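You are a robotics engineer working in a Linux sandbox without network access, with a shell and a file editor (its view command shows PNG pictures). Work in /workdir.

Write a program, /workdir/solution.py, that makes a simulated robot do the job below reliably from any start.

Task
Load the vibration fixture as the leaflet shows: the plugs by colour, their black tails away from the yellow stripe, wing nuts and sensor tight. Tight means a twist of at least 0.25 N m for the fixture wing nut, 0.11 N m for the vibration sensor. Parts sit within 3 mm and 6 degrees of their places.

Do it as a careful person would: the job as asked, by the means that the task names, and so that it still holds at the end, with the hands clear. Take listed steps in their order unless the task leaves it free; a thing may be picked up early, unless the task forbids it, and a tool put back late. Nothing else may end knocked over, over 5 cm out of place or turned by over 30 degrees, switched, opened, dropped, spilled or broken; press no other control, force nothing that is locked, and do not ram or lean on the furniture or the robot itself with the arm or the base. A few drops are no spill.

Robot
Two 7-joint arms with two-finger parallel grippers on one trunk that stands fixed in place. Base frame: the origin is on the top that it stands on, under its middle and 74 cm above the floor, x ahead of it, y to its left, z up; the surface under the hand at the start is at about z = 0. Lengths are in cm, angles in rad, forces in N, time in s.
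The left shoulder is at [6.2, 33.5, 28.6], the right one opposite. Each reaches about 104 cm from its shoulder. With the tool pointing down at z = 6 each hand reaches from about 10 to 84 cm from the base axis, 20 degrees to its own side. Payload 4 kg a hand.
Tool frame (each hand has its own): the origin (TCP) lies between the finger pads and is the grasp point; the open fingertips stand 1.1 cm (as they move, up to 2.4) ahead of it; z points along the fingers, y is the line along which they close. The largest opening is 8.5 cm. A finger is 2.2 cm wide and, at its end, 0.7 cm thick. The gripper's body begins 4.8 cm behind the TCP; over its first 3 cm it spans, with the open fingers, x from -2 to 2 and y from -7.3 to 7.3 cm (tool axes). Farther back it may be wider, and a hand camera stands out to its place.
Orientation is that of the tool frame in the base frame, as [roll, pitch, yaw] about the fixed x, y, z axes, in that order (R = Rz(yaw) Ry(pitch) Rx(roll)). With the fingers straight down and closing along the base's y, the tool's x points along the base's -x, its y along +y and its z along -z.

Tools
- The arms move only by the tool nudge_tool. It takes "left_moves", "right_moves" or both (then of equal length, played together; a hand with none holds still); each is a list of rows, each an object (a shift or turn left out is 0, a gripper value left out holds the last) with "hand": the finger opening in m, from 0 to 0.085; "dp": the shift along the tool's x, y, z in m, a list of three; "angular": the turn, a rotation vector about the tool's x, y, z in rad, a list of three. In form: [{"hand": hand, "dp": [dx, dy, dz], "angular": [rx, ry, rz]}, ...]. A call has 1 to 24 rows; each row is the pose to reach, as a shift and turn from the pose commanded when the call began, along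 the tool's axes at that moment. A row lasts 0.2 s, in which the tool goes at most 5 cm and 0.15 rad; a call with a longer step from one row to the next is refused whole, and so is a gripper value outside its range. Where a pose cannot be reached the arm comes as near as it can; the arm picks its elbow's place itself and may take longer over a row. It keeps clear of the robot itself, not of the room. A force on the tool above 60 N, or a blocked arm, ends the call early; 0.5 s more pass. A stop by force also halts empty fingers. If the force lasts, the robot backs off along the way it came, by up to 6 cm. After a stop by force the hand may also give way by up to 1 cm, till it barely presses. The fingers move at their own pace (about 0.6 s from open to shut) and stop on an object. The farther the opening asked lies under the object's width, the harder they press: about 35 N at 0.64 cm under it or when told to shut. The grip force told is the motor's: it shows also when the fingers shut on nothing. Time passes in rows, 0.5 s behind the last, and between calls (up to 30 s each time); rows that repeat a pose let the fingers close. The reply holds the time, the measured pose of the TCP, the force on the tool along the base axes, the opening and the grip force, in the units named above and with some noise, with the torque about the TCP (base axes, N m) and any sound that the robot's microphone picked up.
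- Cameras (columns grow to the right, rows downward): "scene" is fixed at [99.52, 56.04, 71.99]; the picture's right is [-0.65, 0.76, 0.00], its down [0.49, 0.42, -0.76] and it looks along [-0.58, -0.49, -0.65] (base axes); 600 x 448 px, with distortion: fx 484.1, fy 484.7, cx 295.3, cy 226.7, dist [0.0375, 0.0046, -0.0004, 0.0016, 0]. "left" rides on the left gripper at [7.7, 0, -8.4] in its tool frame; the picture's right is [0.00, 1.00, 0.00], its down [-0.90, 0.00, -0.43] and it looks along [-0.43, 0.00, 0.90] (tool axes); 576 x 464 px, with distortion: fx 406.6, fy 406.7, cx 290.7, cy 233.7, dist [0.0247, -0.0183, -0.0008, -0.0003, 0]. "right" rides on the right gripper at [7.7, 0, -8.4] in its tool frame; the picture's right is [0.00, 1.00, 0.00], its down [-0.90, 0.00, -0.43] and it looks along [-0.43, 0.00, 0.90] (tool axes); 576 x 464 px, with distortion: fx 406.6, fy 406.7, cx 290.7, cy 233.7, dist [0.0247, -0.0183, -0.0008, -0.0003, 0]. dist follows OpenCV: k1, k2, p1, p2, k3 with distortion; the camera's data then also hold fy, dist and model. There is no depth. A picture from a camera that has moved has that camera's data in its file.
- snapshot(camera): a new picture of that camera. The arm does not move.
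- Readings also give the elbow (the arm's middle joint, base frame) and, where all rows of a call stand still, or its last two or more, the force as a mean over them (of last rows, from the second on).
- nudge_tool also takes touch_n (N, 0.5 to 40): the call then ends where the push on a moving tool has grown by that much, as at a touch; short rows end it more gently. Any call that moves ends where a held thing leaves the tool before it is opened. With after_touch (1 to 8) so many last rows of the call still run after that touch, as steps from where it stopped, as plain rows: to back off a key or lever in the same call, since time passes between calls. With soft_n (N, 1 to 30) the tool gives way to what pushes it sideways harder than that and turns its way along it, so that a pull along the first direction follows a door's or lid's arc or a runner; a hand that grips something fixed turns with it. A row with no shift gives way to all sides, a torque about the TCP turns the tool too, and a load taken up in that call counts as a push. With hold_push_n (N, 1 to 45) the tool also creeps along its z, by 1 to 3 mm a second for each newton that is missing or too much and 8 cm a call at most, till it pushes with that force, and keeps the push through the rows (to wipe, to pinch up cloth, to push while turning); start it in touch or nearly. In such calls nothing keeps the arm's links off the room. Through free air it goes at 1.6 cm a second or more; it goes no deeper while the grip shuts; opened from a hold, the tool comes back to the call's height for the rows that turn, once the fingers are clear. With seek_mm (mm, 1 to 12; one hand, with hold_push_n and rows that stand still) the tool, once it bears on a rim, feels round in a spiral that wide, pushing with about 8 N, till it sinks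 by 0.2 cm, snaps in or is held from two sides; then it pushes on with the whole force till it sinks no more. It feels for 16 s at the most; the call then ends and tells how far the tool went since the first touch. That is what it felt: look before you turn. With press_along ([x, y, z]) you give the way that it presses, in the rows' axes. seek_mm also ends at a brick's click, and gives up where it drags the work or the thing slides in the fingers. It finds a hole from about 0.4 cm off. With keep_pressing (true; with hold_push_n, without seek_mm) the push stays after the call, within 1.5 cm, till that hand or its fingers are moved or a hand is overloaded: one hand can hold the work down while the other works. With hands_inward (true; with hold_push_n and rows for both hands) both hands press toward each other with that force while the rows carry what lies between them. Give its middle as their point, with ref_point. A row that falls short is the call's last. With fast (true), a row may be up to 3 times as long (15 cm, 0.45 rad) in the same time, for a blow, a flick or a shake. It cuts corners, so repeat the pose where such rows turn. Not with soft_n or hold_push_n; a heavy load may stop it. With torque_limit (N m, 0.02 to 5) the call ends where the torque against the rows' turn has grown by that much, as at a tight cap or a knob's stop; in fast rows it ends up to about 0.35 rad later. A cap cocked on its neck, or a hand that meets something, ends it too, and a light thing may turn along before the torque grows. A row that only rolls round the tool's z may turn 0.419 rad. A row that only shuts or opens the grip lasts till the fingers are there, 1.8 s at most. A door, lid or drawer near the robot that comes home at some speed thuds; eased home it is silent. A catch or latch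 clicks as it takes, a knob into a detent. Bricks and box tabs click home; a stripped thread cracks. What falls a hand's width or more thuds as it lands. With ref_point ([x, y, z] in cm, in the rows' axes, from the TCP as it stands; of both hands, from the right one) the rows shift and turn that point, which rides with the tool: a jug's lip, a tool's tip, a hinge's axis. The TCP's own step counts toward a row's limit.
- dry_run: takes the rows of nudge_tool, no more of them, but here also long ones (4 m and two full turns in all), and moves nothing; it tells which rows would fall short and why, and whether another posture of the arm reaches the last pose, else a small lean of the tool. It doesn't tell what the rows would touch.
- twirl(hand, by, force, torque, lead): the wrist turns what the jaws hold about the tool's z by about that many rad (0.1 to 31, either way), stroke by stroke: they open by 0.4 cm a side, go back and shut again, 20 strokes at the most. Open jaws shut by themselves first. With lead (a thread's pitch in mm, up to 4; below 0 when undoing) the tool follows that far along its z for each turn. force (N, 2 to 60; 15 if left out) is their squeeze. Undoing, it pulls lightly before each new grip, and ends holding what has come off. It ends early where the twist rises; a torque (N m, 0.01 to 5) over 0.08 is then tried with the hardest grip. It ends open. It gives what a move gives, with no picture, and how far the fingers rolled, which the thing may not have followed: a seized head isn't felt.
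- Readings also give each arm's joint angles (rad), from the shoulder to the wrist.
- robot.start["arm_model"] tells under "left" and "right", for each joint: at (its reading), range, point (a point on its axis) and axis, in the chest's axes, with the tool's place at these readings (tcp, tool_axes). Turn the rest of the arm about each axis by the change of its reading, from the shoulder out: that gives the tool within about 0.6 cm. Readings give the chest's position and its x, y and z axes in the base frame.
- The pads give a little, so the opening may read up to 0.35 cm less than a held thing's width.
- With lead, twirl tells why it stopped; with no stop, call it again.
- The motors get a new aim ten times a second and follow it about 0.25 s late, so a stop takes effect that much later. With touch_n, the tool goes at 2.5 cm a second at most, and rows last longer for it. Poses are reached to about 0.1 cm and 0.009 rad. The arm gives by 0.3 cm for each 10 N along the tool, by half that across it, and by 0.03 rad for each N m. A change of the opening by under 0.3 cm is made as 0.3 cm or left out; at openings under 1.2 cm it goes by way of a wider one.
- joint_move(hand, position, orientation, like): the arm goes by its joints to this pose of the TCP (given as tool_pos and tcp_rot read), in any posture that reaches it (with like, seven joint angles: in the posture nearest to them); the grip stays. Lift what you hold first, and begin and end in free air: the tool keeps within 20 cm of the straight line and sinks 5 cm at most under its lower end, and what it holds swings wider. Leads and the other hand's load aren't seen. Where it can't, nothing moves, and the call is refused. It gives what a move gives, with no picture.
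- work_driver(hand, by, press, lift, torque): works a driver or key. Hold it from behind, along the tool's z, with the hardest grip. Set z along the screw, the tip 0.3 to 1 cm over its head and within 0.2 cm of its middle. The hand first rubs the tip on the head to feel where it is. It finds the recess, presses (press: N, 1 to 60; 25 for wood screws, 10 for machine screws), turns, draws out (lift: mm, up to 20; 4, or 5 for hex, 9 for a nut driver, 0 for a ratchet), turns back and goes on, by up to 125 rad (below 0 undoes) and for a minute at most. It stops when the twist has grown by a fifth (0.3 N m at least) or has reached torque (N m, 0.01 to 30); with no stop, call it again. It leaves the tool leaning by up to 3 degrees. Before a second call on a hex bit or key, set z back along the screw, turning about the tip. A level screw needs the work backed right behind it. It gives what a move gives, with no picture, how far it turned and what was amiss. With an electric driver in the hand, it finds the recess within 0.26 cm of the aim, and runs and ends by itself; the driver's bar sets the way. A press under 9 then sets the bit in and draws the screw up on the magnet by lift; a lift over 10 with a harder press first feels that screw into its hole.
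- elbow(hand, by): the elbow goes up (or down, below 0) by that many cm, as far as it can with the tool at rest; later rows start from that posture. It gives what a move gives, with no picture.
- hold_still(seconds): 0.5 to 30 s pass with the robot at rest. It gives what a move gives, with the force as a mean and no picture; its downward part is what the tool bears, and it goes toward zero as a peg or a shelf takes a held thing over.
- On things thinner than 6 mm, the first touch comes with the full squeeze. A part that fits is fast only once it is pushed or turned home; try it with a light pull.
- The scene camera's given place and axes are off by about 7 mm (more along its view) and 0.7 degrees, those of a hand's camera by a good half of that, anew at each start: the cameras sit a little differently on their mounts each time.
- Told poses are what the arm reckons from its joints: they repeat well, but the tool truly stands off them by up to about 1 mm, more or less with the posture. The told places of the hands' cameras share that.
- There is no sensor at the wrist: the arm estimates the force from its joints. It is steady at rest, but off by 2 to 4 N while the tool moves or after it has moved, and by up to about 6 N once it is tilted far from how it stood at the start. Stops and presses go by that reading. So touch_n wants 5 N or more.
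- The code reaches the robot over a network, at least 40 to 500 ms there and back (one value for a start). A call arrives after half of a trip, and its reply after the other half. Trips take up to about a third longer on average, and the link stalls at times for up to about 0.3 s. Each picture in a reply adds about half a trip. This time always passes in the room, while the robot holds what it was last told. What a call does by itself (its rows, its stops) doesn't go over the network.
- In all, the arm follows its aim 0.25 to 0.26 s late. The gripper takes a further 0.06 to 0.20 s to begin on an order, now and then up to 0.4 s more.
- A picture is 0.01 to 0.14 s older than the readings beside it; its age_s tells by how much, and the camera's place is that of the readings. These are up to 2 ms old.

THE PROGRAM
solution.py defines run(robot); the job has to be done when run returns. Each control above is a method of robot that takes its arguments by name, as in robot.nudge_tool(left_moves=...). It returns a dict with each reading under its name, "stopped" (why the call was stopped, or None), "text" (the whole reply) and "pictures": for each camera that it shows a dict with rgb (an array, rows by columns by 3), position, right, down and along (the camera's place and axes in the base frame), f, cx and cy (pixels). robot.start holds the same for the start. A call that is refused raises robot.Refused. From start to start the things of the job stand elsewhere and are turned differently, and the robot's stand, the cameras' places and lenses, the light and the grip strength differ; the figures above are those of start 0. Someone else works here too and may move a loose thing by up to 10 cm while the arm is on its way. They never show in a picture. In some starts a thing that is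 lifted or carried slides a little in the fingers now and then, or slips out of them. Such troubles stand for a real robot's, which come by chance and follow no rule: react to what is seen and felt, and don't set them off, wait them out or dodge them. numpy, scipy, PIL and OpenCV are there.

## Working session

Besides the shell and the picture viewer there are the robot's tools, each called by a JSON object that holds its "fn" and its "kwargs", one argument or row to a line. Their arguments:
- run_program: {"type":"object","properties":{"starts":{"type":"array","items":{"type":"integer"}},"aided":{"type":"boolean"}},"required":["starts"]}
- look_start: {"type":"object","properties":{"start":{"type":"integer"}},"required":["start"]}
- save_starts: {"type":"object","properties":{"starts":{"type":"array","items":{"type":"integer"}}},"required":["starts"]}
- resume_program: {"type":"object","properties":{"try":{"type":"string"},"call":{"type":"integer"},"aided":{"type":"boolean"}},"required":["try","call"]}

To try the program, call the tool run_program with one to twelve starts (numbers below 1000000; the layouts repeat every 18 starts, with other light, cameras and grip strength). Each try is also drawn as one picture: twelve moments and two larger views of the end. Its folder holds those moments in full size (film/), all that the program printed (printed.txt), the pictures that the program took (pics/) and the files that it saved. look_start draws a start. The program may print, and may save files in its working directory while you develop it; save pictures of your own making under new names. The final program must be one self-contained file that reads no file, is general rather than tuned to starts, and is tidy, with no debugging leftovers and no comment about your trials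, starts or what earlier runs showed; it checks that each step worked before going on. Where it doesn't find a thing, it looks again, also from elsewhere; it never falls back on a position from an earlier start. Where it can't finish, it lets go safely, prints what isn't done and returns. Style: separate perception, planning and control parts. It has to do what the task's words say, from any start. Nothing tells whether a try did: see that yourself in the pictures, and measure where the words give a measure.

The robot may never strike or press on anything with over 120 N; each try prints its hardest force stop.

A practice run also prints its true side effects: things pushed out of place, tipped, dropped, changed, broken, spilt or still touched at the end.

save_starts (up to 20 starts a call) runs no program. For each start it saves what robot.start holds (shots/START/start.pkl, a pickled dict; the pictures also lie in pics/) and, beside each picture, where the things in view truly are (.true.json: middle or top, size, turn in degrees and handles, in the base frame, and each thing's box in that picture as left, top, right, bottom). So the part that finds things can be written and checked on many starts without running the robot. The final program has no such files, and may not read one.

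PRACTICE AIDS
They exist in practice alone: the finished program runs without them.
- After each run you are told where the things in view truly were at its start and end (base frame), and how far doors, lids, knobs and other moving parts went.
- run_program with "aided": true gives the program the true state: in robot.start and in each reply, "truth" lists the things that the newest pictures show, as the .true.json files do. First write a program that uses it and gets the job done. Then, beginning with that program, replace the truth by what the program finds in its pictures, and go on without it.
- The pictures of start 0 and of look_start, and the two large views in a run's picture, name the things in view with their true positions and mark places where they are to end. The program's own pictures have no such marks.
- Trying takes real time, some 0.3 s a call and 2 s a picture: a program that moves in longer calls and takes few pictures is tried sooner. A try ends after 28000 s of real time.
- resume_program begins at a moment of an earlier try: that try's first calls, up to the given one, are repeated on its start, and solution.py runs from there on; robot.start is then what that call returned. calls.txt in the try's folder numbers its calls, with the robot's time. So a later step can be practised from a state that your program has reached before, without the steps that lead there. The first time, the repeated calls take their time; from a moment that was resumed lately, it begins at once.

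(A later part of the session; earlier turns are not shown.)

View /workdir/pics/mr.png

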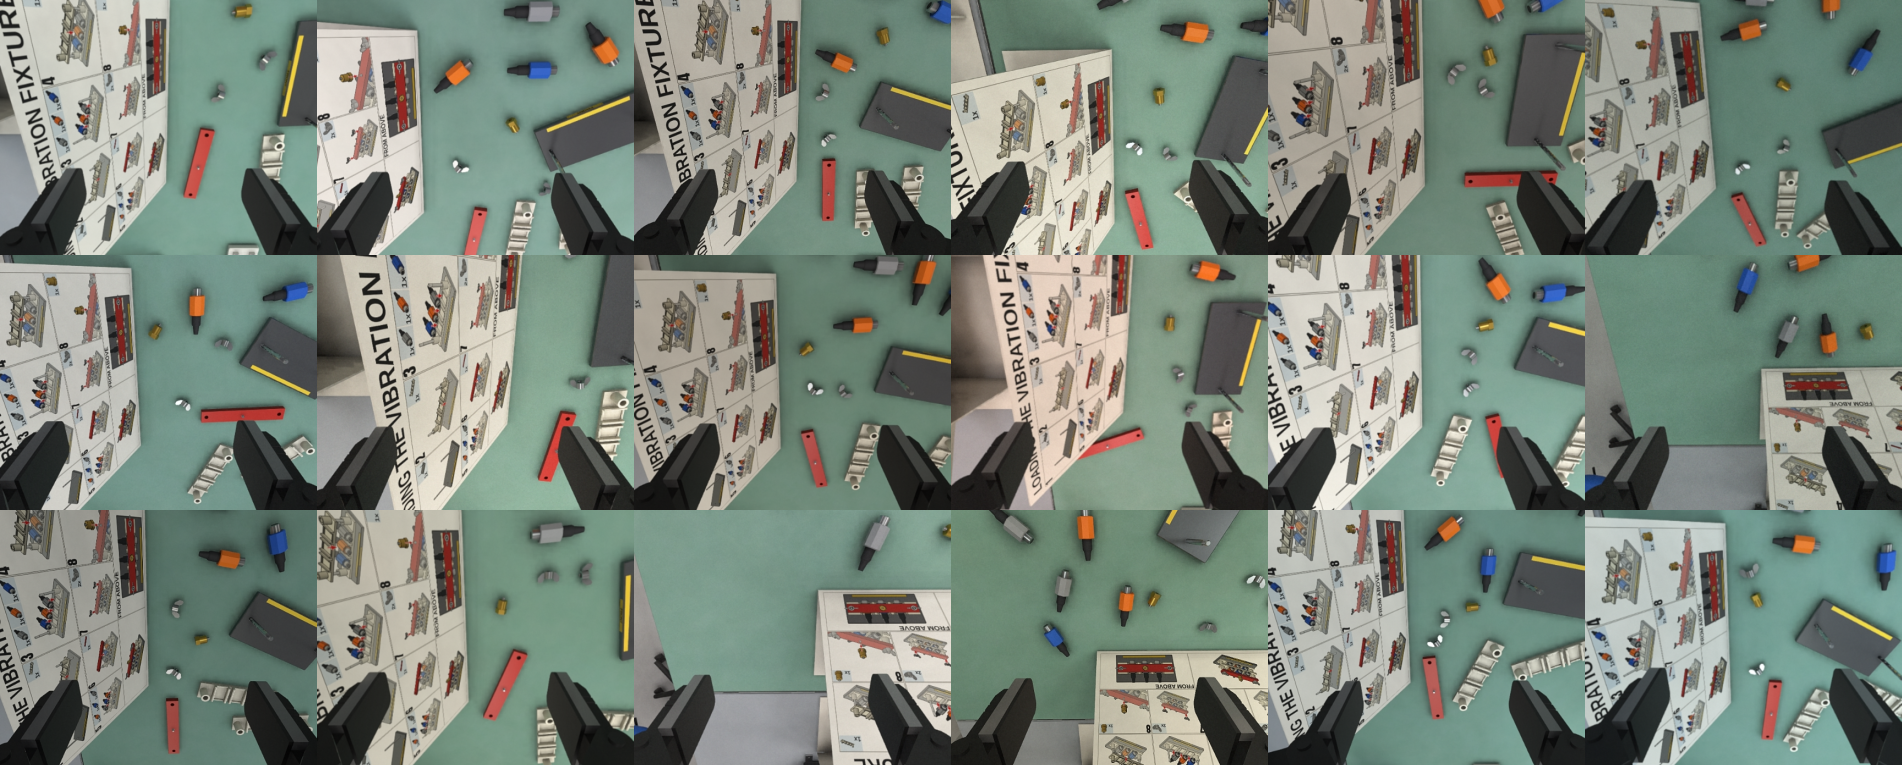

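View /workdir/pics/l7.png

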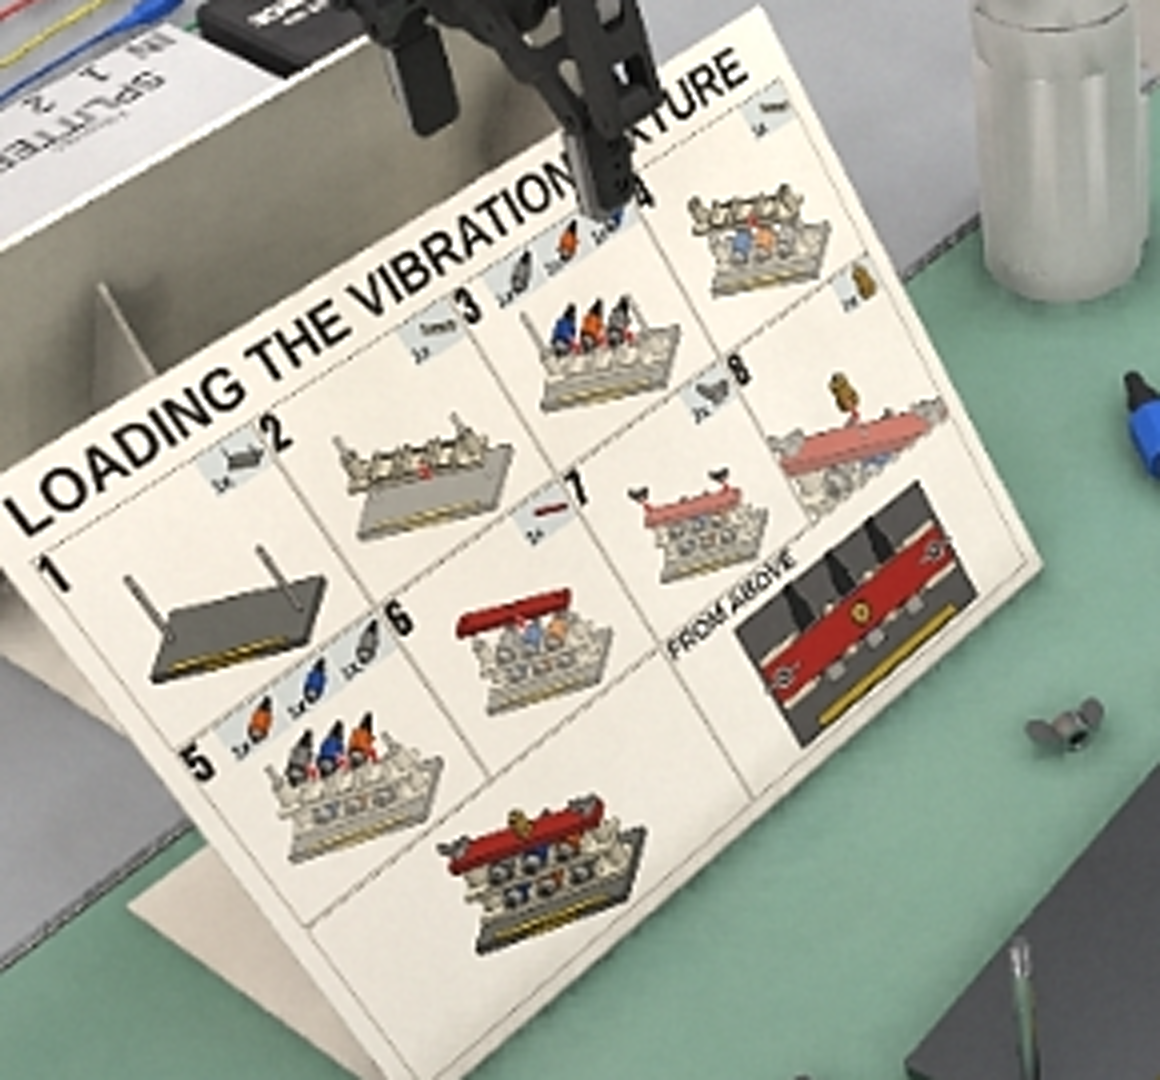

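```bash
mkdir -p /workdir/dev; cd /workdir; cat > dev/explib.py <<'E'
import numpy as np, cv2, pickle, time, json
from scipy.spatial.transform import Rotation as Rot

def rpy2R(r): return Rot.from_euler('xyz', r).as_matrix()
def Rz(a): return Rot.from_euler('z', a).as_matrix()
def Ry(a): return Rot.from_euler('y', a).as_matrix()
def Rx(a): return Rot.from_euler('x', a).as_matrix()
DOWN = np.diag([-1., 1, -1])
def down(yaw=0., pitch=0.): return Rz(yaw) @ DOWN @ Ry(pitch)
CAM = np.array([7.7, 0, -8.4]); CAMDIR = np.array([-0.4305, 0, 0.9026])

class Ex:
    def __init__(s, robot):
        s.r = robot; s.last = robot.start; s.n = 0
        s.cmd = {h: s.meas(h) for h in ('left', 'right')}
    def meas(s, h): return np.array(s.last[h+'_tool_pos'], float), rpy2R(s.last[h+'_tcp_rot'])
    def note(s, r, tag=''):
        s.last = r
        print(tag, '|', r['text'].replace('\n', '; '), '| pics', list(r.get('pictures', {})))
        return r
    def move(s, h, p=None, R=None, hand=None, step=4.5, astep=0.14, quiet=False, **kw):
        p0, R0 = s.cmd[h]
        p = p0 if p is None else np.array(p, float); R = R0 if R is None else R
        rv = Rot.from_matrix(R0.T @ R).as_rotvec()
        n = int(max(1, np.ceil(np.linalg.norm(p-p0)/step), np.ceil(np.linalg.norm(rv)/astep)))
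        poses = [(p0+(p-p0)*k/n, R0 @ Rot.from_rotvec(rv*k/n).as_matrix()) for k in range(1, n+1)]
        for i in range(0, n, 24):
            pa, Ra = s.cmd[h]; rows = []
            for q, Q in poses[i:i+24]:
                row = {'dp': (Ra.T @ (q-pa)/100).tolist(), 'angular': Rot.from_matrix(Ra.T @ Q).as_rotvec().tolist()}
                if hand is not None: row['hand'] = hand/100
                rows.append(row)
            t = time.time()
            r = s.r.nudge_tool(**{h+'_moves': rows}, **kw); s.last = r
            s.cmd[h] = poses[min(i+24, n)-1]
            m = s.meas(h)
            print('move', h, np.round(s.cmd[h][0], 2), 'err', np.round(m[0]-s.cmd[h][0], 2), np.round(Rot.from_matrix(s.cmd[h][1].T@m[1]).as_rotvec(), 3), 'F', r[h+'_wrist_force'], 'w', r[h+'_width'], 'q', r[h+'_joint angles'], 't', r['time_s'], 'stop', r['stopped'], list(r.get('pictures', {})), round(time.time()-t, 1))
            if not quiet: print('   ', r['text'].replace('\n', '; '))
            if r['stopped']:
                s.cmd[h] = m; break
        return r
    def snap(s, cam, name):
        r = s.r.snapshot(camera=cam); s.last = r
        pickle.dump(r, open(f'{name}.pkl', 'wb'))
        cv2.imwrite(f'{name}.png', r['pictures'][cam]['rgb'][..., ::-1])
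        return r
    def look(s, h, target, R, dist, name):
        p = np.array(target, float) - R @ (CAM + CAMDIR*dist)
        s.move(h, p, R, quiet=True)
        return s.snap(h, name)
E
cat dev/explib.py > solution.py; cat >> solution.py <<'E'

def run(robot):
    e = Ex(robot)
    print(list(robot.start))
    e.move('left', e.cmd['left'][0]+[0, 0, -3])
    print(robot.dry_run(left_moves=[{'dp':[-0.6,0,0]},{'dp':[-0.3,0,0.2]}]))
    e.move('right', [25, -45, 45], quiet=True)
    R = down(0, 0.445)
    print(R @ CAMDIR)
    r=e.look('left', [41.5, 2.2, 0.9], R, 17, 'nut1')
    print(r['text'], r.get('truth'))
    e.look('left', [33.2, -4.1, 0.9], R, 17, 'sensor')
    e.look('left', [24.3, 7.6, 1.4], R, 19, 'plug')
    e.move('left', [35, 10, 25], quiet=True)
    e.look('left', [44.9, 12.6, 1], R, 32, 'base')
    e.look('left', [68, 8.5, 1], R, 25, 'saddle')
    e.look('left', [66.5, -9.2, 1], R, 25, 'bar')
    e.move('left', [60, 10, 30], quiet=True)
    R = down(-np.pi/2, -0.45)
    print(R @ CAMDIR)
    e.look('left', [58, -26.5, 13], R, 27, 'leaf1')
    e.look('left', [43, -26.5, 13], R, 27, 'leaf2')
    e.look('left', [50, -26.5, 13], R, 40, 'leaf3')
E
```

```text
(no output)
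```

{"fn": "run_program", "kwargs": {
  "starts": [0],
  "aided": true
}}

```text
start 0: the program ran to its end; ended at 29 s after 23 calls; force stops 0; side effects: none; picture: runs/003_start0/film.png
truly, at the start (base frame, cm): fixture base middle [44.9, 12.6, 5.7], turned 3.0 degrees; plug saddle middle [68.0, 8.5, 1.8], turned -174.0 degrees; blue field plug middle [24.3, 7.6, 1.4], turned -169.0 degrees; orange field plug middle [17.7, 7.7, 1.4], turned 173.0 degrees; grey field plug middle [5.1, 10.7, 1.4], turned -65.0 degrees; plug saddle middle [65.0, 28.5, 1.8], turned 10.0 degrees; grey field plug middle [20.1, -6.2, 1.4], turned 179.0 degrees; blue field plug middle [9.8, -2.2, 1.4], turned 7.0 degrees; orange field plug middle [27.6, -6.8, 1.4], turned -169.0 degrees; clamp bar middle [66.5, -9.2, 1.0], turned -9.0 degrees; fixture wing nut middle [41.5, 2.2, 0.9], turned 146.0 degrees; fixture wing nut middle [48.3, -6.2, 0.9], turned -21.0 degrees; vibration sensor middle [33.2, -4.1, 0.9], turned -84.0 degrees; leaflet middle [50.8, -26.5, 13.3], turned 180.0 degrees; patch chart middle [37.0, -50.1, 13.3], turned 0.0 degrees
truly, at the end (base frame, cm): fixture base middle [44.9, 12.6, 5.7], turned 3.0 degrees; plug saddle middle [68.0, 8.5, 1.8], turned -174.0 degrees; blue field plug middle [24.3, 7.6, 1.4], turned -169.0 degrees; orange field plug middle [17.7, 7.7, 1.4], turned 173.0 degrees; grey field plug middle [5.1, 10.7, 1.4], turned -65.0 degrees; plug saddle middle [65.0, 28.5, 1.8], turned 10.0 degrees; grey field plug middle [20.1, -6.2, 1.4], turned 179.0 degrees; blue field plug middle [9.8, -2.2, 1.4], turned 7.0 degrees; orange field plug middle [27.6, -6.8, 1.4], turned -169.0 degrees; clamp bar middle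 [66.5, -9.2, 1.0], turned -9.0 degrees; fixture wing nut middle [41.5, 2.2, 0.9], turned 146.0 degrees; fixture wing nut middle [48.3, -6.2, 0.9], turned -21.0 degrees; vibration sensor middle [33.2, -4.1, 0.9], turned -84.0 degrees; patch chart middle [37.0, -50.1, 13.3], turned 0.0 degrees
entre': [41.5, 2.2, 0.9], 'size': [3.9, 1.7, 2.0], 'yaw': 146.0, 'tilt': 90, 'foot_top_z': [0.0, 1.7]}, {'name': 'fixture wing nut', 'centre': [48.3, -6.2, 0.9], 'size': [3.9, 1.7, 2.0], 'yaw': -21.0, 'tilt': 90, 'foot_top_z': [0.0, 1.7]}, {'name': 'vibration sensor', 'centre': [33.2, -4.1, 0.9], 'size': [1.9, 2.2, 3.2], 'yaw': -84.0, 'tilt': 92, 'foot_top_z': [-0.1, 1.9]}, {'name': 'leaflet', 'centre': [50.8, -26.5, 13.3], 'size': [42.0, 19.3, 26.5], 'yaw': 180.0, 'tilt': 0, 'foot_top_z': [0.0, 26.5]}, {'name': 'patch chart', 'centre': [37.0, -50.1, 13.3], 'size': [42.0, 19.3, 26.5], 'yaw': 0.0, 'tilt': 0, 'foot_top_z': [0.0, 26.5]}]
move left [36.53 -4.1   7.  ] err [-0.01  0.01 -0.08] [ 0.001  0.002 -0.001] F [0.2, -1.3, 0.0] w 8.53 q [0.634, 0.909, -0.12, 1.347, -0.208, 1.236, 2.517] t 10.2 stop None [] 1.3
move left [27.63  7.6   9.5 ] err [-0.03  0.06 -0.06] [ 0.003 -0.    -0.003] F [0.0, -0.1, 1.4] w 8.53 q [0.522, 0.632, -0.145, 1.883, -0.218, 1.0, 2.635] t 11.8 stop None [] 1.1
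move left [35. 10. 25.] err [0.03 0.02 0.04] [ 0.002 -0.002 -0.001] F [0.4, -0.6, 0.5] w 8.53 q [0.419, 0.487, -0.113, 1.51, -0.169, 1.534, 2.648] t 13.4 stop None [] 1.0
move left [48.23 12.6  22.1 ] err [-0.01  0.02 -0.01] [ 0.     0.002 -0.001] F [0.8, -0.6, 0.3] w 8.53 q [0.319, 0.766, -0.061, 1.096, -0.119, 1.698, 2.777] t 15.7 stop None [] 1.4
move left [71.33  8.5  15.1 ] err [-11.73   2.02   3.48] [ 0.001 -0.005 -0.003] F [0.0, 0.6, 0.5] w 8.53 q [0.298, 1.197, -0.183, 0.298, 0.003, 2.058, 2.737] t 17.7 stop None [] 1.2
move left [69.83 -9.2  15.1 ] err [-10.69  17.61   3.33] [ 0.006 -0.012 -0.001] F [-0.5, -1.6, -0.1] w 8.53 q [0.328, 1.204, -0.19, 0.286, -0.005, 2.051, 2.705] t 18.6 stop None [] 0.6
move left [60. 10. 30.] err [-10.77  17.63   3.  ] [ 0.006 -0.011  0.   ] F [-0.2, 0.2, 0.7] w 8.53 q [-0.017, 0.653, -0.234, 0.965, 0.056, 1.963, 2.95] t 21.4 stop None [] 1.5
[ 1.73248608e-16 -7.80242369e-01 -6.25490892e-01]
move left [ 58.   -16.02  25.67] err [-10.77  18.62   3.28] [-0.016  0.022 -0.052] F [-1.0, 0.9, 0.0] w 8.53 q [0.01, 1.501, -2.48, 1.545, 1.534, 2.053, 3.058] t 25.7 stop None [] 2.7
move left [ 43.   -16.02  25.67] err [-10.72  17.8    3.47] [-0.021  0.021 -0.052] F [0.2, 0.0, -0.4] w 8.53 q [-0.066, 1.285, -2.3, 1.913, 1.22, 1.737, 2.618] t 27.3 stop None [] 0.9
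move left [50.   -5.88 33.81] err [-11.17  17.99   3.59] [-0.014  0.021 -0.052] F [0.2, 0.0, -1.2] w 8.53 q [-0.358, 1.192, -2.407, 1.658, 1.037, 1.859, 2.991] t 29.0 stop None [] 0.9
```

```bash
cd /workdir/runs/003_start0; ls . pics film; cut -c1-900 printed.txt | head -12; grep -n -i short printed.txt | cut -c1-600; cat calls.txt | cut -c1-200 | head -30; python3 -c "
import cv2,numpy as np
a=[cv2.imread(n+'.png') for n in ['nut1','sensor','plug','base','saddle','bar']]
cv2.imwrite('/workdir/pics/a.png',np.vstack([np.hstack(a[:3]),np.hstack(a[3:])]))
a=[cv2.imread(n+'.png')[::-1,::-1] for n in ['leaf1','leaf2','leaf3']]
cv2.imwrite('/workdir/pics/b.png',np.hstack(a))
"
```

```text
.:
bar.pkl
bar.png
base.pkl
base.png
calls.txt
film
film.png
leaf1.pkl
leaf1.png
leaf2.pkl
leaf2.png
leaf3.pkl
leaf3.png
nut1.pkl
nut1.png
pics
plug.pkl
plug.png
printed.txt
saddle.pkl
saddle.png
sensor.pkl
sensor.png
solution.py

film:
00_0s.png
01_5s.png
02_5s.png
03_10s.png
04_10s.png
05_16s.png
06_16s.png
07_21s.png
08_21s.png
09_27s.png
10_27s.png
11_29s.png

pics:
000_left.json
000_left.png
000_right.json
000_right.png
000_scene.json
000_scene.png
006_left.json
006_left.png
009_left.json
009_left.png
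011_left.json
011_left.png
015_left.json
015_left.png
017_left.json
017_left.png
019_left.json
019_left.png
023_left.json
023_left.png
026_left.json
026_left.png
028_left.json
028_left.png
['stopped', 'text', 'time_s', 'left_tool_pos', 'left_tcp_rot', 'left_wrist_force', 'left_moment', 'left_width', 'left_gripper_force', 'left_joint angles', 'left_elbow', 'right_tool_pos', 'right_tcp_rot', 'right_wrist_force', 'right_moment', 'right_width', 'right_gripper_force', 'right_joint angles', 'right_elbow', 'chest position', 'chest axes', 'truth', 'pictures', 'arm_model']
move left [33.31 17.47 33.74] err [-0.02  0.03 -0.11] [-0.     0.002  0.002] F [0.4, -0.1, -0.1] w 8.53 q [0.471, 0.014, -0.044, 1.751, 0.002, 1.377, 2.627] t 0.8 stop None [] 0.6
    time_s: 0.8; left_tool_pos: [33.29, 17.5, 33.63]; left_tcp_rot: [-3.141, -0.002, -3.142]; left_wrist_force: [0.4, -0.1, -0.1]; left_moment: [-0.03, 0.03, 0.15]; left_width: 8.53; left_gripper_force: 0.0; left_joint angles: [0.471, 0.014, -0.044, 1.751, 0.002, 1.377, 2.627]; left_elbow: [6.81, 33.21, 70.69]; right_tool_pos: [42.27, -18.2, 37.51]; right_tcp_rot: [3.142, 0.0, -3.141]; right_wrist_force: [-0.2, 0.3, 0.0]; right_moment: [-0.03, -0.01, 0.01]; right_width: 8.53; right_gripper_force: 0.0; right_joint angles: [-0.326, 0.318, -1.0, 1.408, 0.267, 1.557, 2.487]; right_elbow: [17.69, -37.81, 68.7]; left joints allow a turn about the tool's z of: [0.349, -5.585]; chest position: [-0.01, 0.0, 28.58]; chest axes: [[1.0, 0.0, 0.0], [0.0, 1.0, 0.0], [0.0, 0.0, 1.0]]
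{'stopped': None, 'text': 'left hand would fall short: row 1, 2 (row 1: joint 6 at its end (1 is at the shoulder); short by 25.3 cm and 0.0 rad; another posture of the arm reaches the last pose)', 'left hand would fall short': 'row 1, 2 (row 1: joint 6 at its end (1 is at the shoulder); short by 25.3 cm and 0.0 rad; another posture of the arm reaches the last pose)', 'truth': [{'name': 'fixture base', 'centre': [44.9, 12.6, 5.7], 'size': [21.0, 11.0, 11.5], 'yaw': 3.0, 'tilt': 0, 'foot_top_z': [0.0, 11.5]}, {'name': 'plug saddle', 'centre': [68.0, 8.5, 1.8], 'size': [20.0, 4.6, 3.6], 'yaw': -174.0, 'tilt': 0, 'foot_top_z': [0.0, 3.6]}, {'name': 'blue field plug', 'centre': [24.3, 7.6, 1.4], 'size': [2.8, 8.7, 2.8], 'yaw': -169.0, 'tilt': 0, 'foot_top_z': [0.0, 2.8]}, {'name': 'orange field plug', 'centre': [17.7, 7.7, 1.4], 'size': [2.8, 8.7, 2.8], 'yaw': 173.0, 'tilt': 0, 'foot_top_z': 
move right [ 25. -45.  45.] err [-0.05  0.02 -0.06] [-0.002 -0.     0.   ] F [-0.5, -1.2, 0.2] w 8.53 q [0.908, -0.468, 0.78, 1.597, 0.337, 1.871, 3.061] t 5.1 stop None [] 2.8
[ 4.26086934e-05  0.00000000e+00 -1.00000850e+00]
move left [44.83  2.2   7.  ] err [ 0.02 -0.03  0.04] [ 0.001  0.002 -0.001] F [0.4, 0.4, 2.0] w 8.53 q [0.482, 0.969, -0.099, 1.197, -0.152, 1.361, 2.644] t 8.0 stop None [] 2.1
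taken [{'name': 'fixture base', 'centre': [44.9, 12.6, 5.7], 'size': [21.0, 11.0, 11.5], 'yaw': 3.0, 'tilt': 0, 'foot_top_z': [0.0, 11.5]}, {'name': 'plug saddle', 'centre': [68.0, 8.5, 1.8], 'size': [20.0, 4.6, 3.6], 'yaw': -174.0, 'tilt': 0, 'foot_top_z': [0.0, 3.6]}, {'name': 'blue field plug', 'centre': [24.3, 7.6, 1.4], 'size': [2.8, 8.7, 2.8], 'yaw': -169.0, 'tilt': 0, 'foot_top_z': [0.0, 2.8]}, {'name': 'orange field plug', 'centre': [17.7, 7.7, 1.4], 'size': [2.8, 8.7, 2.8], 'yaw': 173.0, 'tilt': 0, 'foot_top_z': [0.0, 2.8]}, {'name': 'grey field plug', 'centre': [5.1, 10.7, 1.4], 'size': [2.8, 8.7, 2.8], 'yaw': -65.0, 'tilt': 0, 'foot_top_z': [0.0, 2.8]}, {'name': 'plug saddle', 'centre': [65.0, 28.5, 1.8], 'size': [20.0, 4.6, 3.6], 'yaw': 10.0, 'tilt': 0, 'foot_top_z': [0.0, 3.6]}, {'name': 'grey field plug', 'centre': [20.1, -6.2, 1.4], 'size': [2.8, 8.7, 2.8], 'yaw': 179.0, '
move left [36.53 -4.1   7.  ] err [-0.01  0.01 -0.08] [ 0.001  0.002 -0.001] F [0.2, -1.3, 0.0] w 8.53 q [0.634, 0.909, -0.12, 1.347, -0.208, 1.236, 2.517] t 10.2 stop None [] 1.3
move left [27.63  7.6   9.5 ] err [-0.03  0.06 -0.06] [ 0.003 -0.    -0.003] F [0.0, -0.1, 1.4] w 8.53 q [0.522, 0.632, -0.145, 1.883, -0.218, 1.0, 2.635] t 11.8 stop None [] 1.1
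move left [35. 10. 25.] err [0.03 0.02 0.04] [ 0.002 -0.002 -0.001] F [0.4, -0.6, 0.5] w 8.53 q [0.419, 0.487, -0.113, 1.51, -0.169, 1.534, 2.648] t 13.4 stop None [] 1.0
move left [48.23 12.6  22.1 ] err [-0.01  0.02 -0.01] [ 0.     0.002 -0.001] F [0.8, -0.6, 0.3] w 8.53 q [0.319, 0.766, -0.061, 1.096, -0.119, 1.698, 2.777] t 15.7 stop None [] 1.4
4:{'stopped': None, 'text': 'left hand would fall short: row 1, 2 (row 1: joint 6 at its end (1 is at the shoulder); short by 25.3 cm and 0.0 rad; another posture of the arm reaches the last pose)', 'left hand would fall short': 'row 1, 2 (row 1: joint 6 at its end (1 is at the shoulder); short by 25.3 cm and 0.0 rad; another posture of the arm reaches the last pose)', 'truth': [{'name': 'fixture base', 'centre': [44.9, 12.6, 5.7], 'size': [21.0, 11.0, 11.5], 'yaw': 3.0, 'tilt': 0, 'foot_top_z': [0.0, 11.5]}, {'name': 'plug saddle', 'centre': [68.0, 8.5, 1.8], 'size': [20.0, 4.6, 3.6], 'yaw': 
1 0.8 s nudge_tool
2 0.9 s dry_run
3 5.1 s nudge_tool
4 8.0 s nudge_tool
5 8.1 s snapshot
6 10.2 s nudge_tool
7 10.2 s snapshot
8 11.8 s nudge_tool
9 12.0 s snapshot
10 13.4 s nudge_tool
11 15.7 s nudge_tool
12 15.8 s snapshot
13 17.7 s nudge_tool
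14 17.8 s snapshot
15 18.6 s nudge_tool
16 18.7 s snapshot
17 21.4 s nudge_tool
18 25.7 s nudge_tool
19 25.8 s snapshot
20 27.3 s nudge_tool
21 27.4 s snapshot
22 29.0 s nudge_tool
23 29.1 s snapshot
```

View /workdir/pics/a.png

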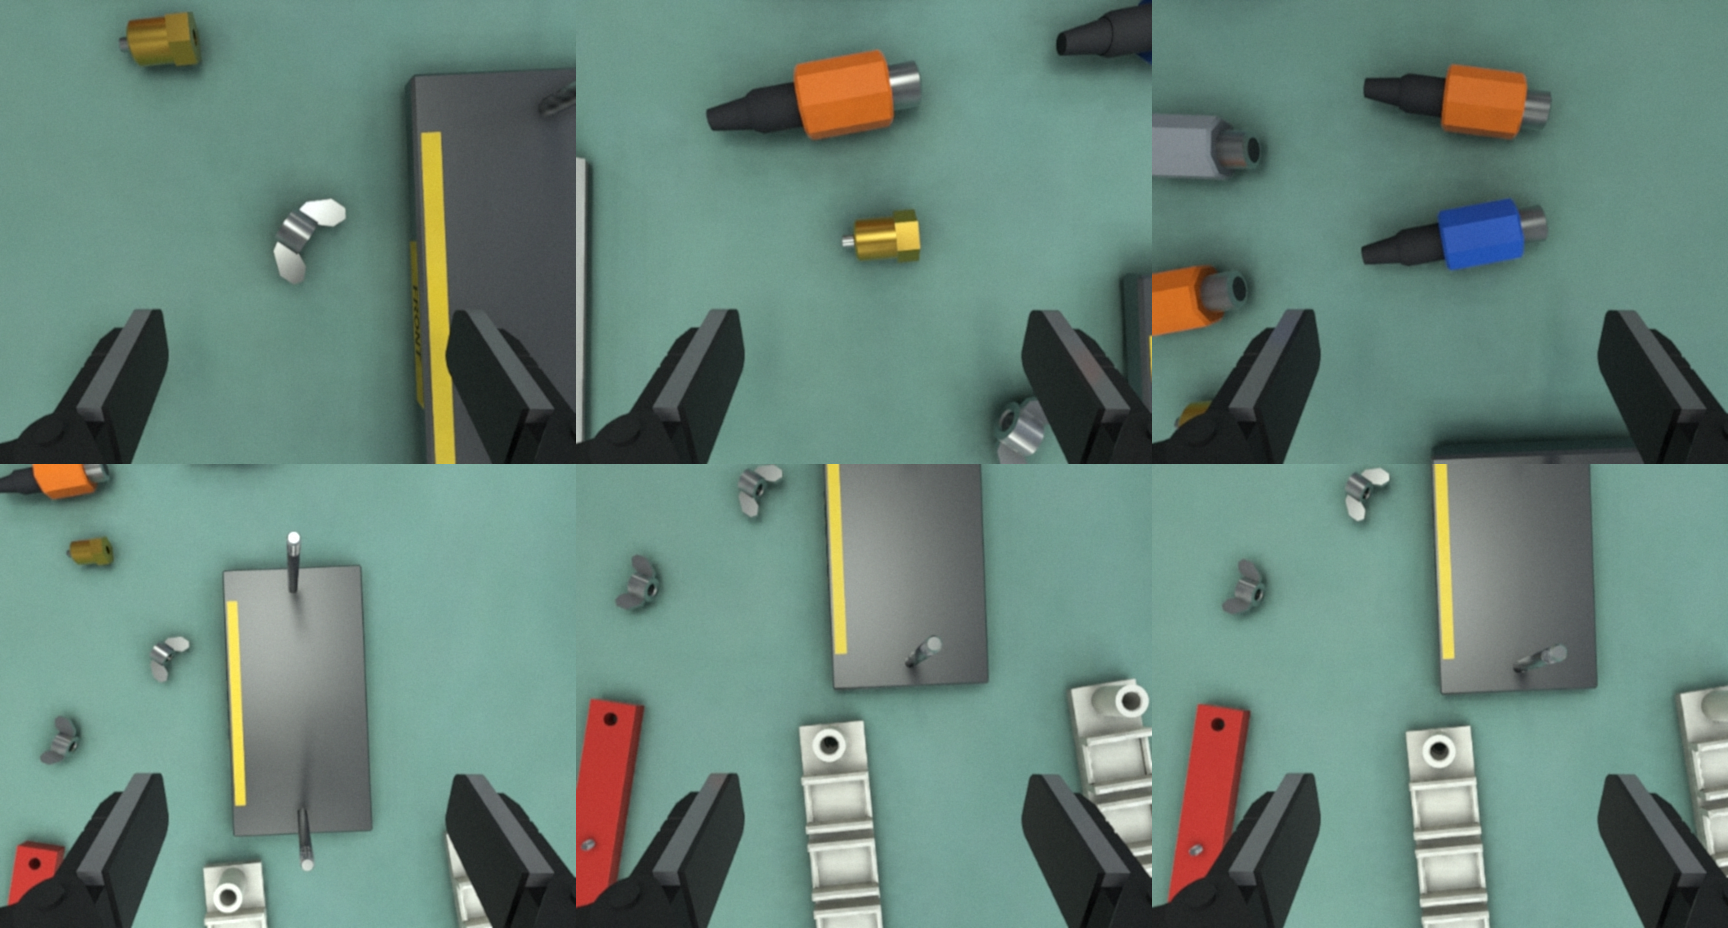

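View /workdir/runs/003_start0/film.png

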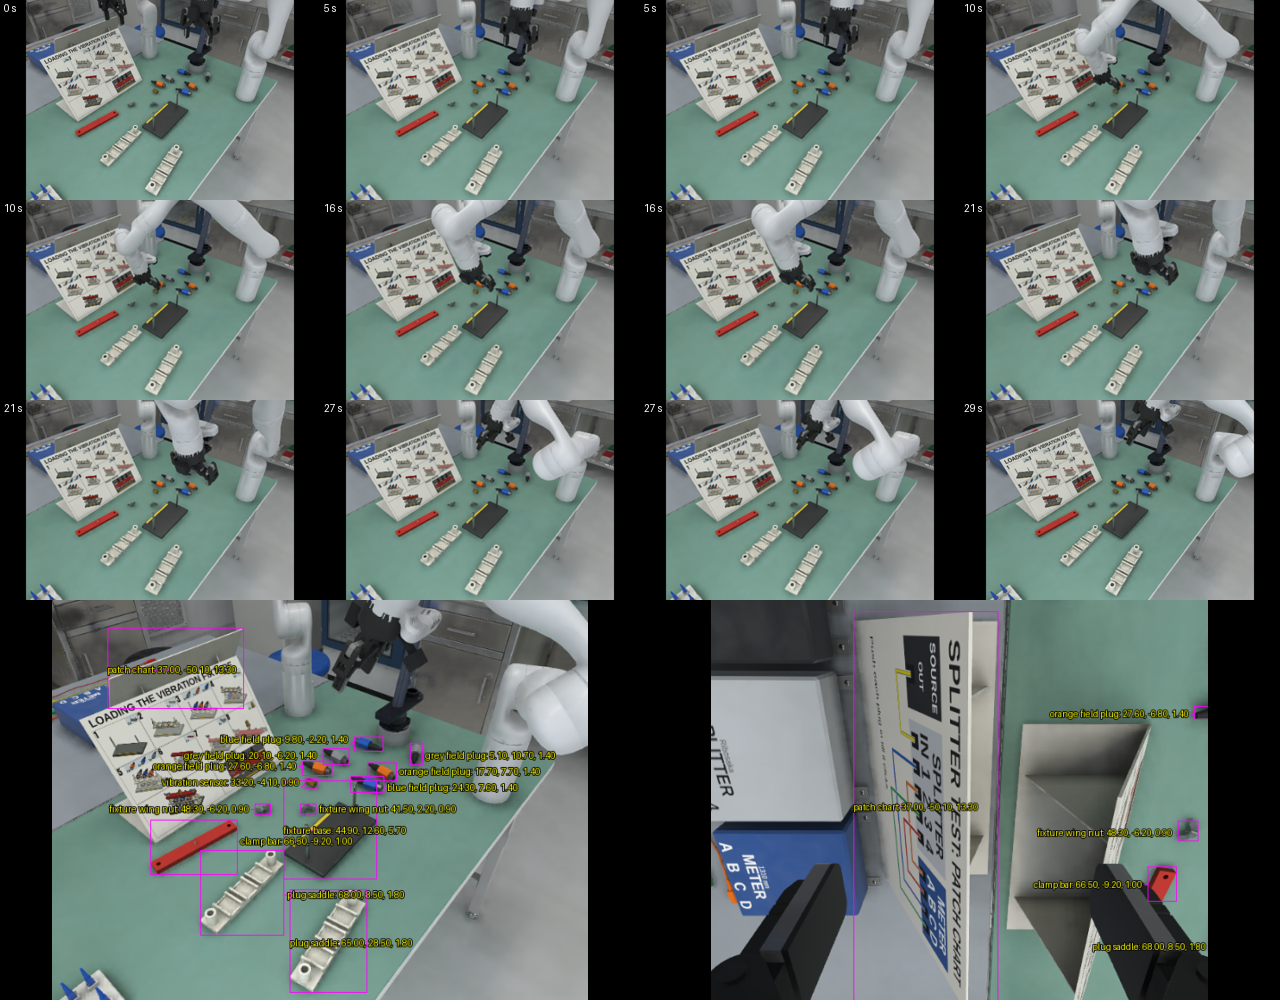

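```bash
cd /workdir; cat >> dev/explib.py <<'E'

def rodr(a, t):
    K = np.array([[0, -a[2], a[1]], [a[2], 0, -a[0]], [-a[1], a[0], 0]])
    return np.eye(3) + np.sin(t)*K + (1-np.cos(t))*K@K

class Kin:
    def __init__(s, start, h):
        m = start['arm_model'][h]
        s.at = np.array(m['at']); s.rng = np.array(m['range']); s.pt = np.array(m['point']) + start['chest position']
        s.ax = np.array(m['axis']); s.ax /= np.linalg.norm(s.ax, axis=1)[:, None]
        s.tcp = np.array(m['tcp']) + start['chest position']
        s.R0 = Rot.from_matrix(np.array(m['tool_axes']).T).as_matrix()
    def fk(s, q):
        R = np.eye(3); t = np.zeros(3); P = []; A = []
        for i in range(7):
            P.append(R@s.pt[i]+t); A.append(R@s.ax[i])
            Q = rodr(s.ax[i], q[i]-s.at[i]); t = t + R@(s.pt[i]-Q@s.pt[i]); R = R@Q
        return R@s.tcp+t, R@s.R0, np.array(P), np.array(A)
    def ik(s, p, R, q):
        q = np.array(q, float)
        for it in range(150):
            x, Q, P, A = s.fk(q)
            e = np.r_[(p-x)/30, Rot.from_matrix(R@Q.T).as_rotvec()]
            J = np.vstack([np.cross(A, x-P).T/30, A.T])
            Jp = J.T@np.linalg.inv(J@J.T+1e-4*np.eye(6))
            g = np.zeros(7); g[2] = -0.3*q[2]
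            dq = Jp@e + (np.eye(7)-Jp@J)@g*(it < 100)
            dq *= min(1, 0.3/np.abs(dq).max())
            q = np.clip(q+dq, s.rng[:, 0]+0.03, s.rng[:, 1]-0.03)
            if np.abs(dq).max() < 1e-4: break
        return q, np.linalg.norm(e)*30
    def solve(s, p, R):
        w = p - 31*R[:, 2] - s.pt[1]; az = np.arctan2(w[1], w[0]); best = None
        for q7 in (0, 2, -2):
            q, e = s.ik(p, R, [az*np.sign(s.ax[0][2]), .6, 0, 1.3, 0, 1.2, q7])
            if best is None or e < best[1]-0.01: best = q, e
        return best

def jmove(e, h, p, R, quiet=True):
    k = Kin(e.r.start, h) if not hasattr(e, 'kin') else e.kin[h]
    q, err = k.solve(np.array(p, float), R); t = time.time()
    try:
        r = e.r.joint_move(hand=h, position=[float(v) for v in p], orientation=Rot.from_matrix(R).as_euler('xyz').tolist(), like=q.tolist())
    except e.r.Refused as x:
        print('REFUSED', h, p, x, np.round(q, 2), round(err, 2)); return None
    e.last = r; e.cmd[h] = (np.array(p, float), R); m = e.meas(h)
    print('jmove', h, np.round(p, 1), 'ik', np.round(q, 2), round(err, 2), 'got', r[h+'_joint angles'], 'err', np.round(m[0]-p, 2), 't', r['time_s'], r['stopped'], round(time.time()-t, 1))
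    if not quiet: print(r['text'])
    return r
def jlook(e, h, target, R, dist, name):
    p = np.array(target, float) - R @ (CAM + CAMDIR*dist)
    if jmove(e, h, p, R): return e.snap(h, name)
E
cat dev/explib.py > solution.py; cat >> solution.py <<'E'

def run(robot):
    e = Ex(robot); pi=np.pi
    jmove(e, 'right', [25, -55, 45], down(pi-0.8), False)
    V = lambda yaw, t=0: down(yaw, 0.445+t)
    jlook(e, 'left', [50, 8, 0], V(pi), 55, 'top')
    jlook(e, 'left', [68, 8.5, 2], V(pi/2+0.1), 22, 'sad0')
    jlook(e, 'left', [68, 8.5, 2], V(pi/2+0.1, -0.7), 22, 'sad1')
    jlook(e, 'left', [68, 8.5, 2], V(pi, -0.5), 22, 'sad2')
    jlook(e, 'left', [68, 8.5, 2], V(pi, 0.3), 25, 'sad3')
    jlook(e, 'left', [66.5, -9.2, 1], V(pi/2+0.2), 22, 'bar0')
    jlook(e, 'left', [66.5, -9.2, 1], V(pi/2+0.2, -0.6), 22, 'bar1')
    jmove(e, 'left', [55, 10, 30], V(pi/2))
    jlook(e, 'left', [44.9, 12.6, 5], V(pi/2), 28, 'base0')
    jlook(e, 'left', [44.9, 12.6, 6], V(pi/2, -0.8), 27, 'base1')
    jlook(e, 'left', [44.9, 12.6, 6], V(pi, -0.5), 30, 'base2')
    jlook(e, 'left', [44.9, 12.6, 6], V(-pi/2, -0.5), 30, 'base3')
    jmove(e, 'left', [50, 10, 35], down(-pi/2, -0.45))
    jlook(e, 'left', [60, -25.5, 13], down(-pi/2, -0.45), 27, 'leaf1')
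    jlook(e, 'left', [42, -25.5, 13], down(-pi/2, -0.45), 27, 'leaf2')
    jlook(e, 'left', [50, -25.5, 13], down(-pi/2, -0.45), 42, 'leaf3')
    # gripper seen from the other hand
    jmove(e, 'left', [45, 10, 40], down(pi))
    jlook(e, 'right', [45, 10, 46], down(pi/2, -1.126), 32, 'grip0')
    e.move('left', hand=0, quiet=True); e.move('left', quiet=True); e.snap('right', 'grip1'); e.snap('left','shut')
    e.move('left', hand=3.9, quiet=True); e.move('left', quiet=True); e.snap('right', 'grip2')
    jmove(e, 'left', [45, 10, 40], down(pi/2)); e.snap('right', 'grip3')
    e.move('left', hand=8.5, quiet=True); e.move('left', quiet=True); e.snap('right', 'grip4')
    e.move('left', hand=0, quiet=True); e.move('left', quiet=True); e.snap('right', 'grip5')
E
```

```text
(no output)
```

{"fn": "run_program", "kwargs": {
  "starts": [0]
}}

```text
start 0: the program ran to its end; ended at 98 s after 47 calls; force stops 0; side effects: none; picture: runs/004_start0/film.png
truly, at the start (base frame, cm): fixture base middle [44.9, 12.6, 5.7], turned 3.0 degrees; plug saddle middle [68.0, 8.5, 1.8], turned -174.0 degrees; blue field plug middle [24.3, 7.6, 1.4], turned -169.0 degrees; orange field plug middle [17.7, 7.7, 1.4], turned 173.0 degrees; grey field plug middle [5.1, 10.7, 1.4], turned -65.0 degrees; plug saddle middle [65.0, 28.5, 1.8], turned 10.0 degrees; grey field plug middle [20.1, -6.2, 1.4], turned 179.0 degrees; blue field plug middle [9.8, -2.2, 1.4], turned 7.0 degrees; orange field plug middle [27.6, -6.8, 1.4], turned -169.0 degrees; clamp bar middle [66.5, -9.2, 1.0], turned -9.0 degrees; fixture wing nut middle [41.5, 2.2, 0.9], turned 146.0 degrees; fixture wing nut middle [48.3, -6.2, 0.9], turned -21.0 degrees; vibration sensor middle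 [33.2, -4.1, 0.9], turned -84.0 degrees; leaflet middle [50.8, -26.5, 13.3], turned 180.0 degrees; patch chart middle [37.0, -50.1, 13.3], turned 0.0 degrees
truly, at the end (base frame, cm): fixture base middle [44.9, 12.6, 5.7], turned 3.0 degrees; plug saddle middle [68.0, 8.5, 1.8], turned -174.0 degrees; blue field plug middle [24.3, 7.6, 1.4], turned -169.0 degrees; orange field plug middle [17.7, 7.7, 1.4], turned 173.0 degrees; grey field plug middle [5.1, 10.7, 1.4], turned -65.0 degrees; plug saddle middle [65.0, 28.5, 1.8], turned 10.0 degrees; grey field plug middle [20.1, -6.2, 1.4], turned 179.0 degrees; blue field plug middle [9.8, -2.2, 1.4], turned 7.0 degrees; orange field plug middle [27.6, -6.8, 1.4], turned -169.0 degrees; clamp bar middle [66.5, -9.2, 1.0], turned -9.0 degrees; fixture wing nut middle [41.5, 2.2, 0.9], turned 146.0 degrees; fixture wing nut middle [48.3, -6.2, 0.9], turned -21.0 degrees; vibration sensor middle [33.2, -4.1, 0.9], turned -84.0 degrees; leaflet middle [50.8, -26.5, 13.3], turned 180.0 degrees
2, 1.4, -0.45, 1.326, -1.693] err [-0.01 -0.05 -0.02] t 65.5 None 1.1
jmove left [ 60.  -15.   25.7] ik [ 0.57  0.89  0.    0.73 -0.39  1.29 -2.07] 0.0 got [0.572, 0.892, 0.017, 0.728, -0.41, 1.293, -2.063] err [ 0.01 -0.08 -0.04] t 68.0 None 1.4
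jmove left [ 42.  -15.   25.7] ik [ 0.76  0.51  0.    1.44 -0.41  0.91 -2.12] 0.0 got [0.757, 0.513, -0.005, 1.44, -0.414, 0.906, -2.119] err [ 0.   -0.02  0.03] t 70.9 None 1.6
jmove left [50.  -3.3 35.1] ik [ 0.48  0.45  0.    1.23 -0.42  1.27 -1.96] 0.0 got [0.494, 0.45, 0.03, 1.23, -0.433, 1.274, -1.948] err [-0.01  0.04  0.04] t 73.1 None 1.2
jmove left [45 10 40] ik [ 0.53  0.34  0.    1.15 -0.    1.66 -0.53] 0.0 got [0.515, 0.337, -0.028, 1.152, 0.012, 1.651, -0.539] err [ 0.    0.02 -0.03] t 78.2 None 2.6
jmove right [ 45.  -11.1  49.3] ik [-0.16  0.21 -0.    1.59 -1.1   1.61 -1.3 ] 0.0 got [-0.182, 0.215, -0.031, 1.587, -1.1, 1.607, -1.299] err [-0.02  0.   -0.02] t 82.9 None 2.9
move left [45. 10. 40.] err [ 0.    0.02 -0.01] [ 0.002  0.004 -0.   ] F [-0.7, 0.6, 0.7] w 0.0 q [0.515, 0.337, -0.028, 1.15, 0.012, 1.653, -0.539] t 84.5 stop None [] 0.9
move left [45. 10. 40.] err [ 0.01  0.02 -0.01] [ 0.002  0.004 -0.   ] F [-0.6, 0.6, 0.7] w 0.0 q [0.515, 0.337, -0.028, 1.15, 0.012, 1.653, -0.539] t 85.3 stop None [] 0.8
move left [45. 10. 40.] err [ 0.    0.02 -0.01] [ 0.002  0.004 -0.   ] F [-0.7, 0.6, 0.8] w 3.87 q [0.515, 0.337, -0.028, 1.15, 0.012, 1.653, -0.539] t 86.8 stop None [] 0.8
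move left [45. 10. 40.] err [ 0.01  0.02 -0.01] [ 0.002  0.004 -0.   ] F [-0.7, 0.6, 0.8] w 3.87 q [0.515, 0.337, -0.028, 1.15, 0.012, 1.653, -0.539] t 87.6 stop None [] 0.5
jmove left [45 10 40] ik [ 0.53  0.34 -0.    1.15  0.    1.66  1.04] 0.0 got [0.515, 0.339, -0.019, 1.148, 0.003, 1.655, 1.04] err [ 0.03  0.01 -0.01] t 93.1 None 3.2
move left [45. 10. 40.] err [ 0.02 -0.01 -0.02] [-0.002  0.004  0.003] F [-0.6, -0.7, 0.4] w 8.53 q [0.515, 0.339, -0.019, 1.148, 0.003, 1.655, 1.04] t 94.5 stop None [] 0.7
move left [45. 10. 40.] err [ 0.02 -0.01 -0.01] [-0.002  0.004  0.003] F [-0.6, -0.7, 0.4] w 8.53 q [0.515, 0.339, -0.019, 1.148, 0.003, 1.655, 1.04] t 95.3 stop None [] 0.5
move left [45. 10. 40.] err [ 0.02 -0.01 -0.02] [-0.002  0.004  0.003] F [-0.5, -0.7, 0.4] w 0.0 q [0.515, 0.339, -0.019, 1.148, 0.003, 1.655, 1.04] t 97.0 stop None [] 1.0
move left [45. 10. 40.] err [ 0.02 -0.01 -0.02] [-0.002  0.004  0.003] F [-0.5, -0.8, 0.4] w 0.0 q [0.515, 0.339, -0.019, 1.148, 0.003, 1.655, 1.04] t 97.9 stop None [] 0.6
```

```bash
cd /workdir; cat > dev/mont.py <<'E'
import sys,cv2,numpy as np,os
# mont.py out ncols scale files...
out,nc,sc=sys.argv[1],int(sys.argv[2]),float(sys.argv[3])
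a=[]
for f in sys.argv[4:]:
    flip=f.endswith('~'); f=f.rstrip('~')
    i=cv2.imread(f)
    if i is None: continue
    if flip: i=i[::-1,::-1].copy()
    i=cv2.resize(i,None,fx=sc,fy=sc,interpolation=cv2.INTER_CUBIC if sc>1 else cv2.INTER_AREA)
    cv2.putText(i,os.path.basename(f)[:-4],(4,14),0,.5,(255,0,255),1); a.append(i)
H=max(i.shape[0] for i in a);W=max(i.shape[1] for i in a)
a=[cv2.copyMakeBorder(i,0,H-i.shape[0],0,W-i.shape[1],0) for i in a]
while len(a)%nc: a.append(a[0]*0)
cv2.imwrite(out,np.vstack([np.hstack(a[i:i+nc]) for i in range(0,len(a),nc)]))
E
cd runs/004_start0; grep -c . printed.txt; grep REFUSED printed.txt; head -3 printed.txt | cut -c1-300; python3 /workdir/dev/mont.py /workdir/pics/a.png 3 1 top.png sad?.png bar?.png base[123].png;  python3 /workdir/dev/mont.py /workdir/pics/b.png 3 1 leaf1.png leaf2.png leaf3.png grip?.png
```

```text
47
REFUSED left [68.45960887  3.91924182 12.63998529] it found no way there; nothing moved [ 0.48  1.52  0.29  0.06 -0.08  2.01  0.98] 10.37
REFUSED left [ 67.19902442 -12.64839571  12.04643855] it found no way there; nothing moved [ 0.56  1.77  0.39  0.06 -0.34  2.01  0.44] 43.87
jmove right [ 25 -55  45] ik [-0.86 -0.05 -0.    1.45 -0.    1.74  0.06] 0.0 got [-0.911, -0.044, -0.045, 1.443, -0.002, 1.742, 0.063] err [ 0.01  0.02 -0.01] t 7.8 None 4.3
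time_s: 7.8
left_tool_pos: [33.31, 17.47, 36.73]
```

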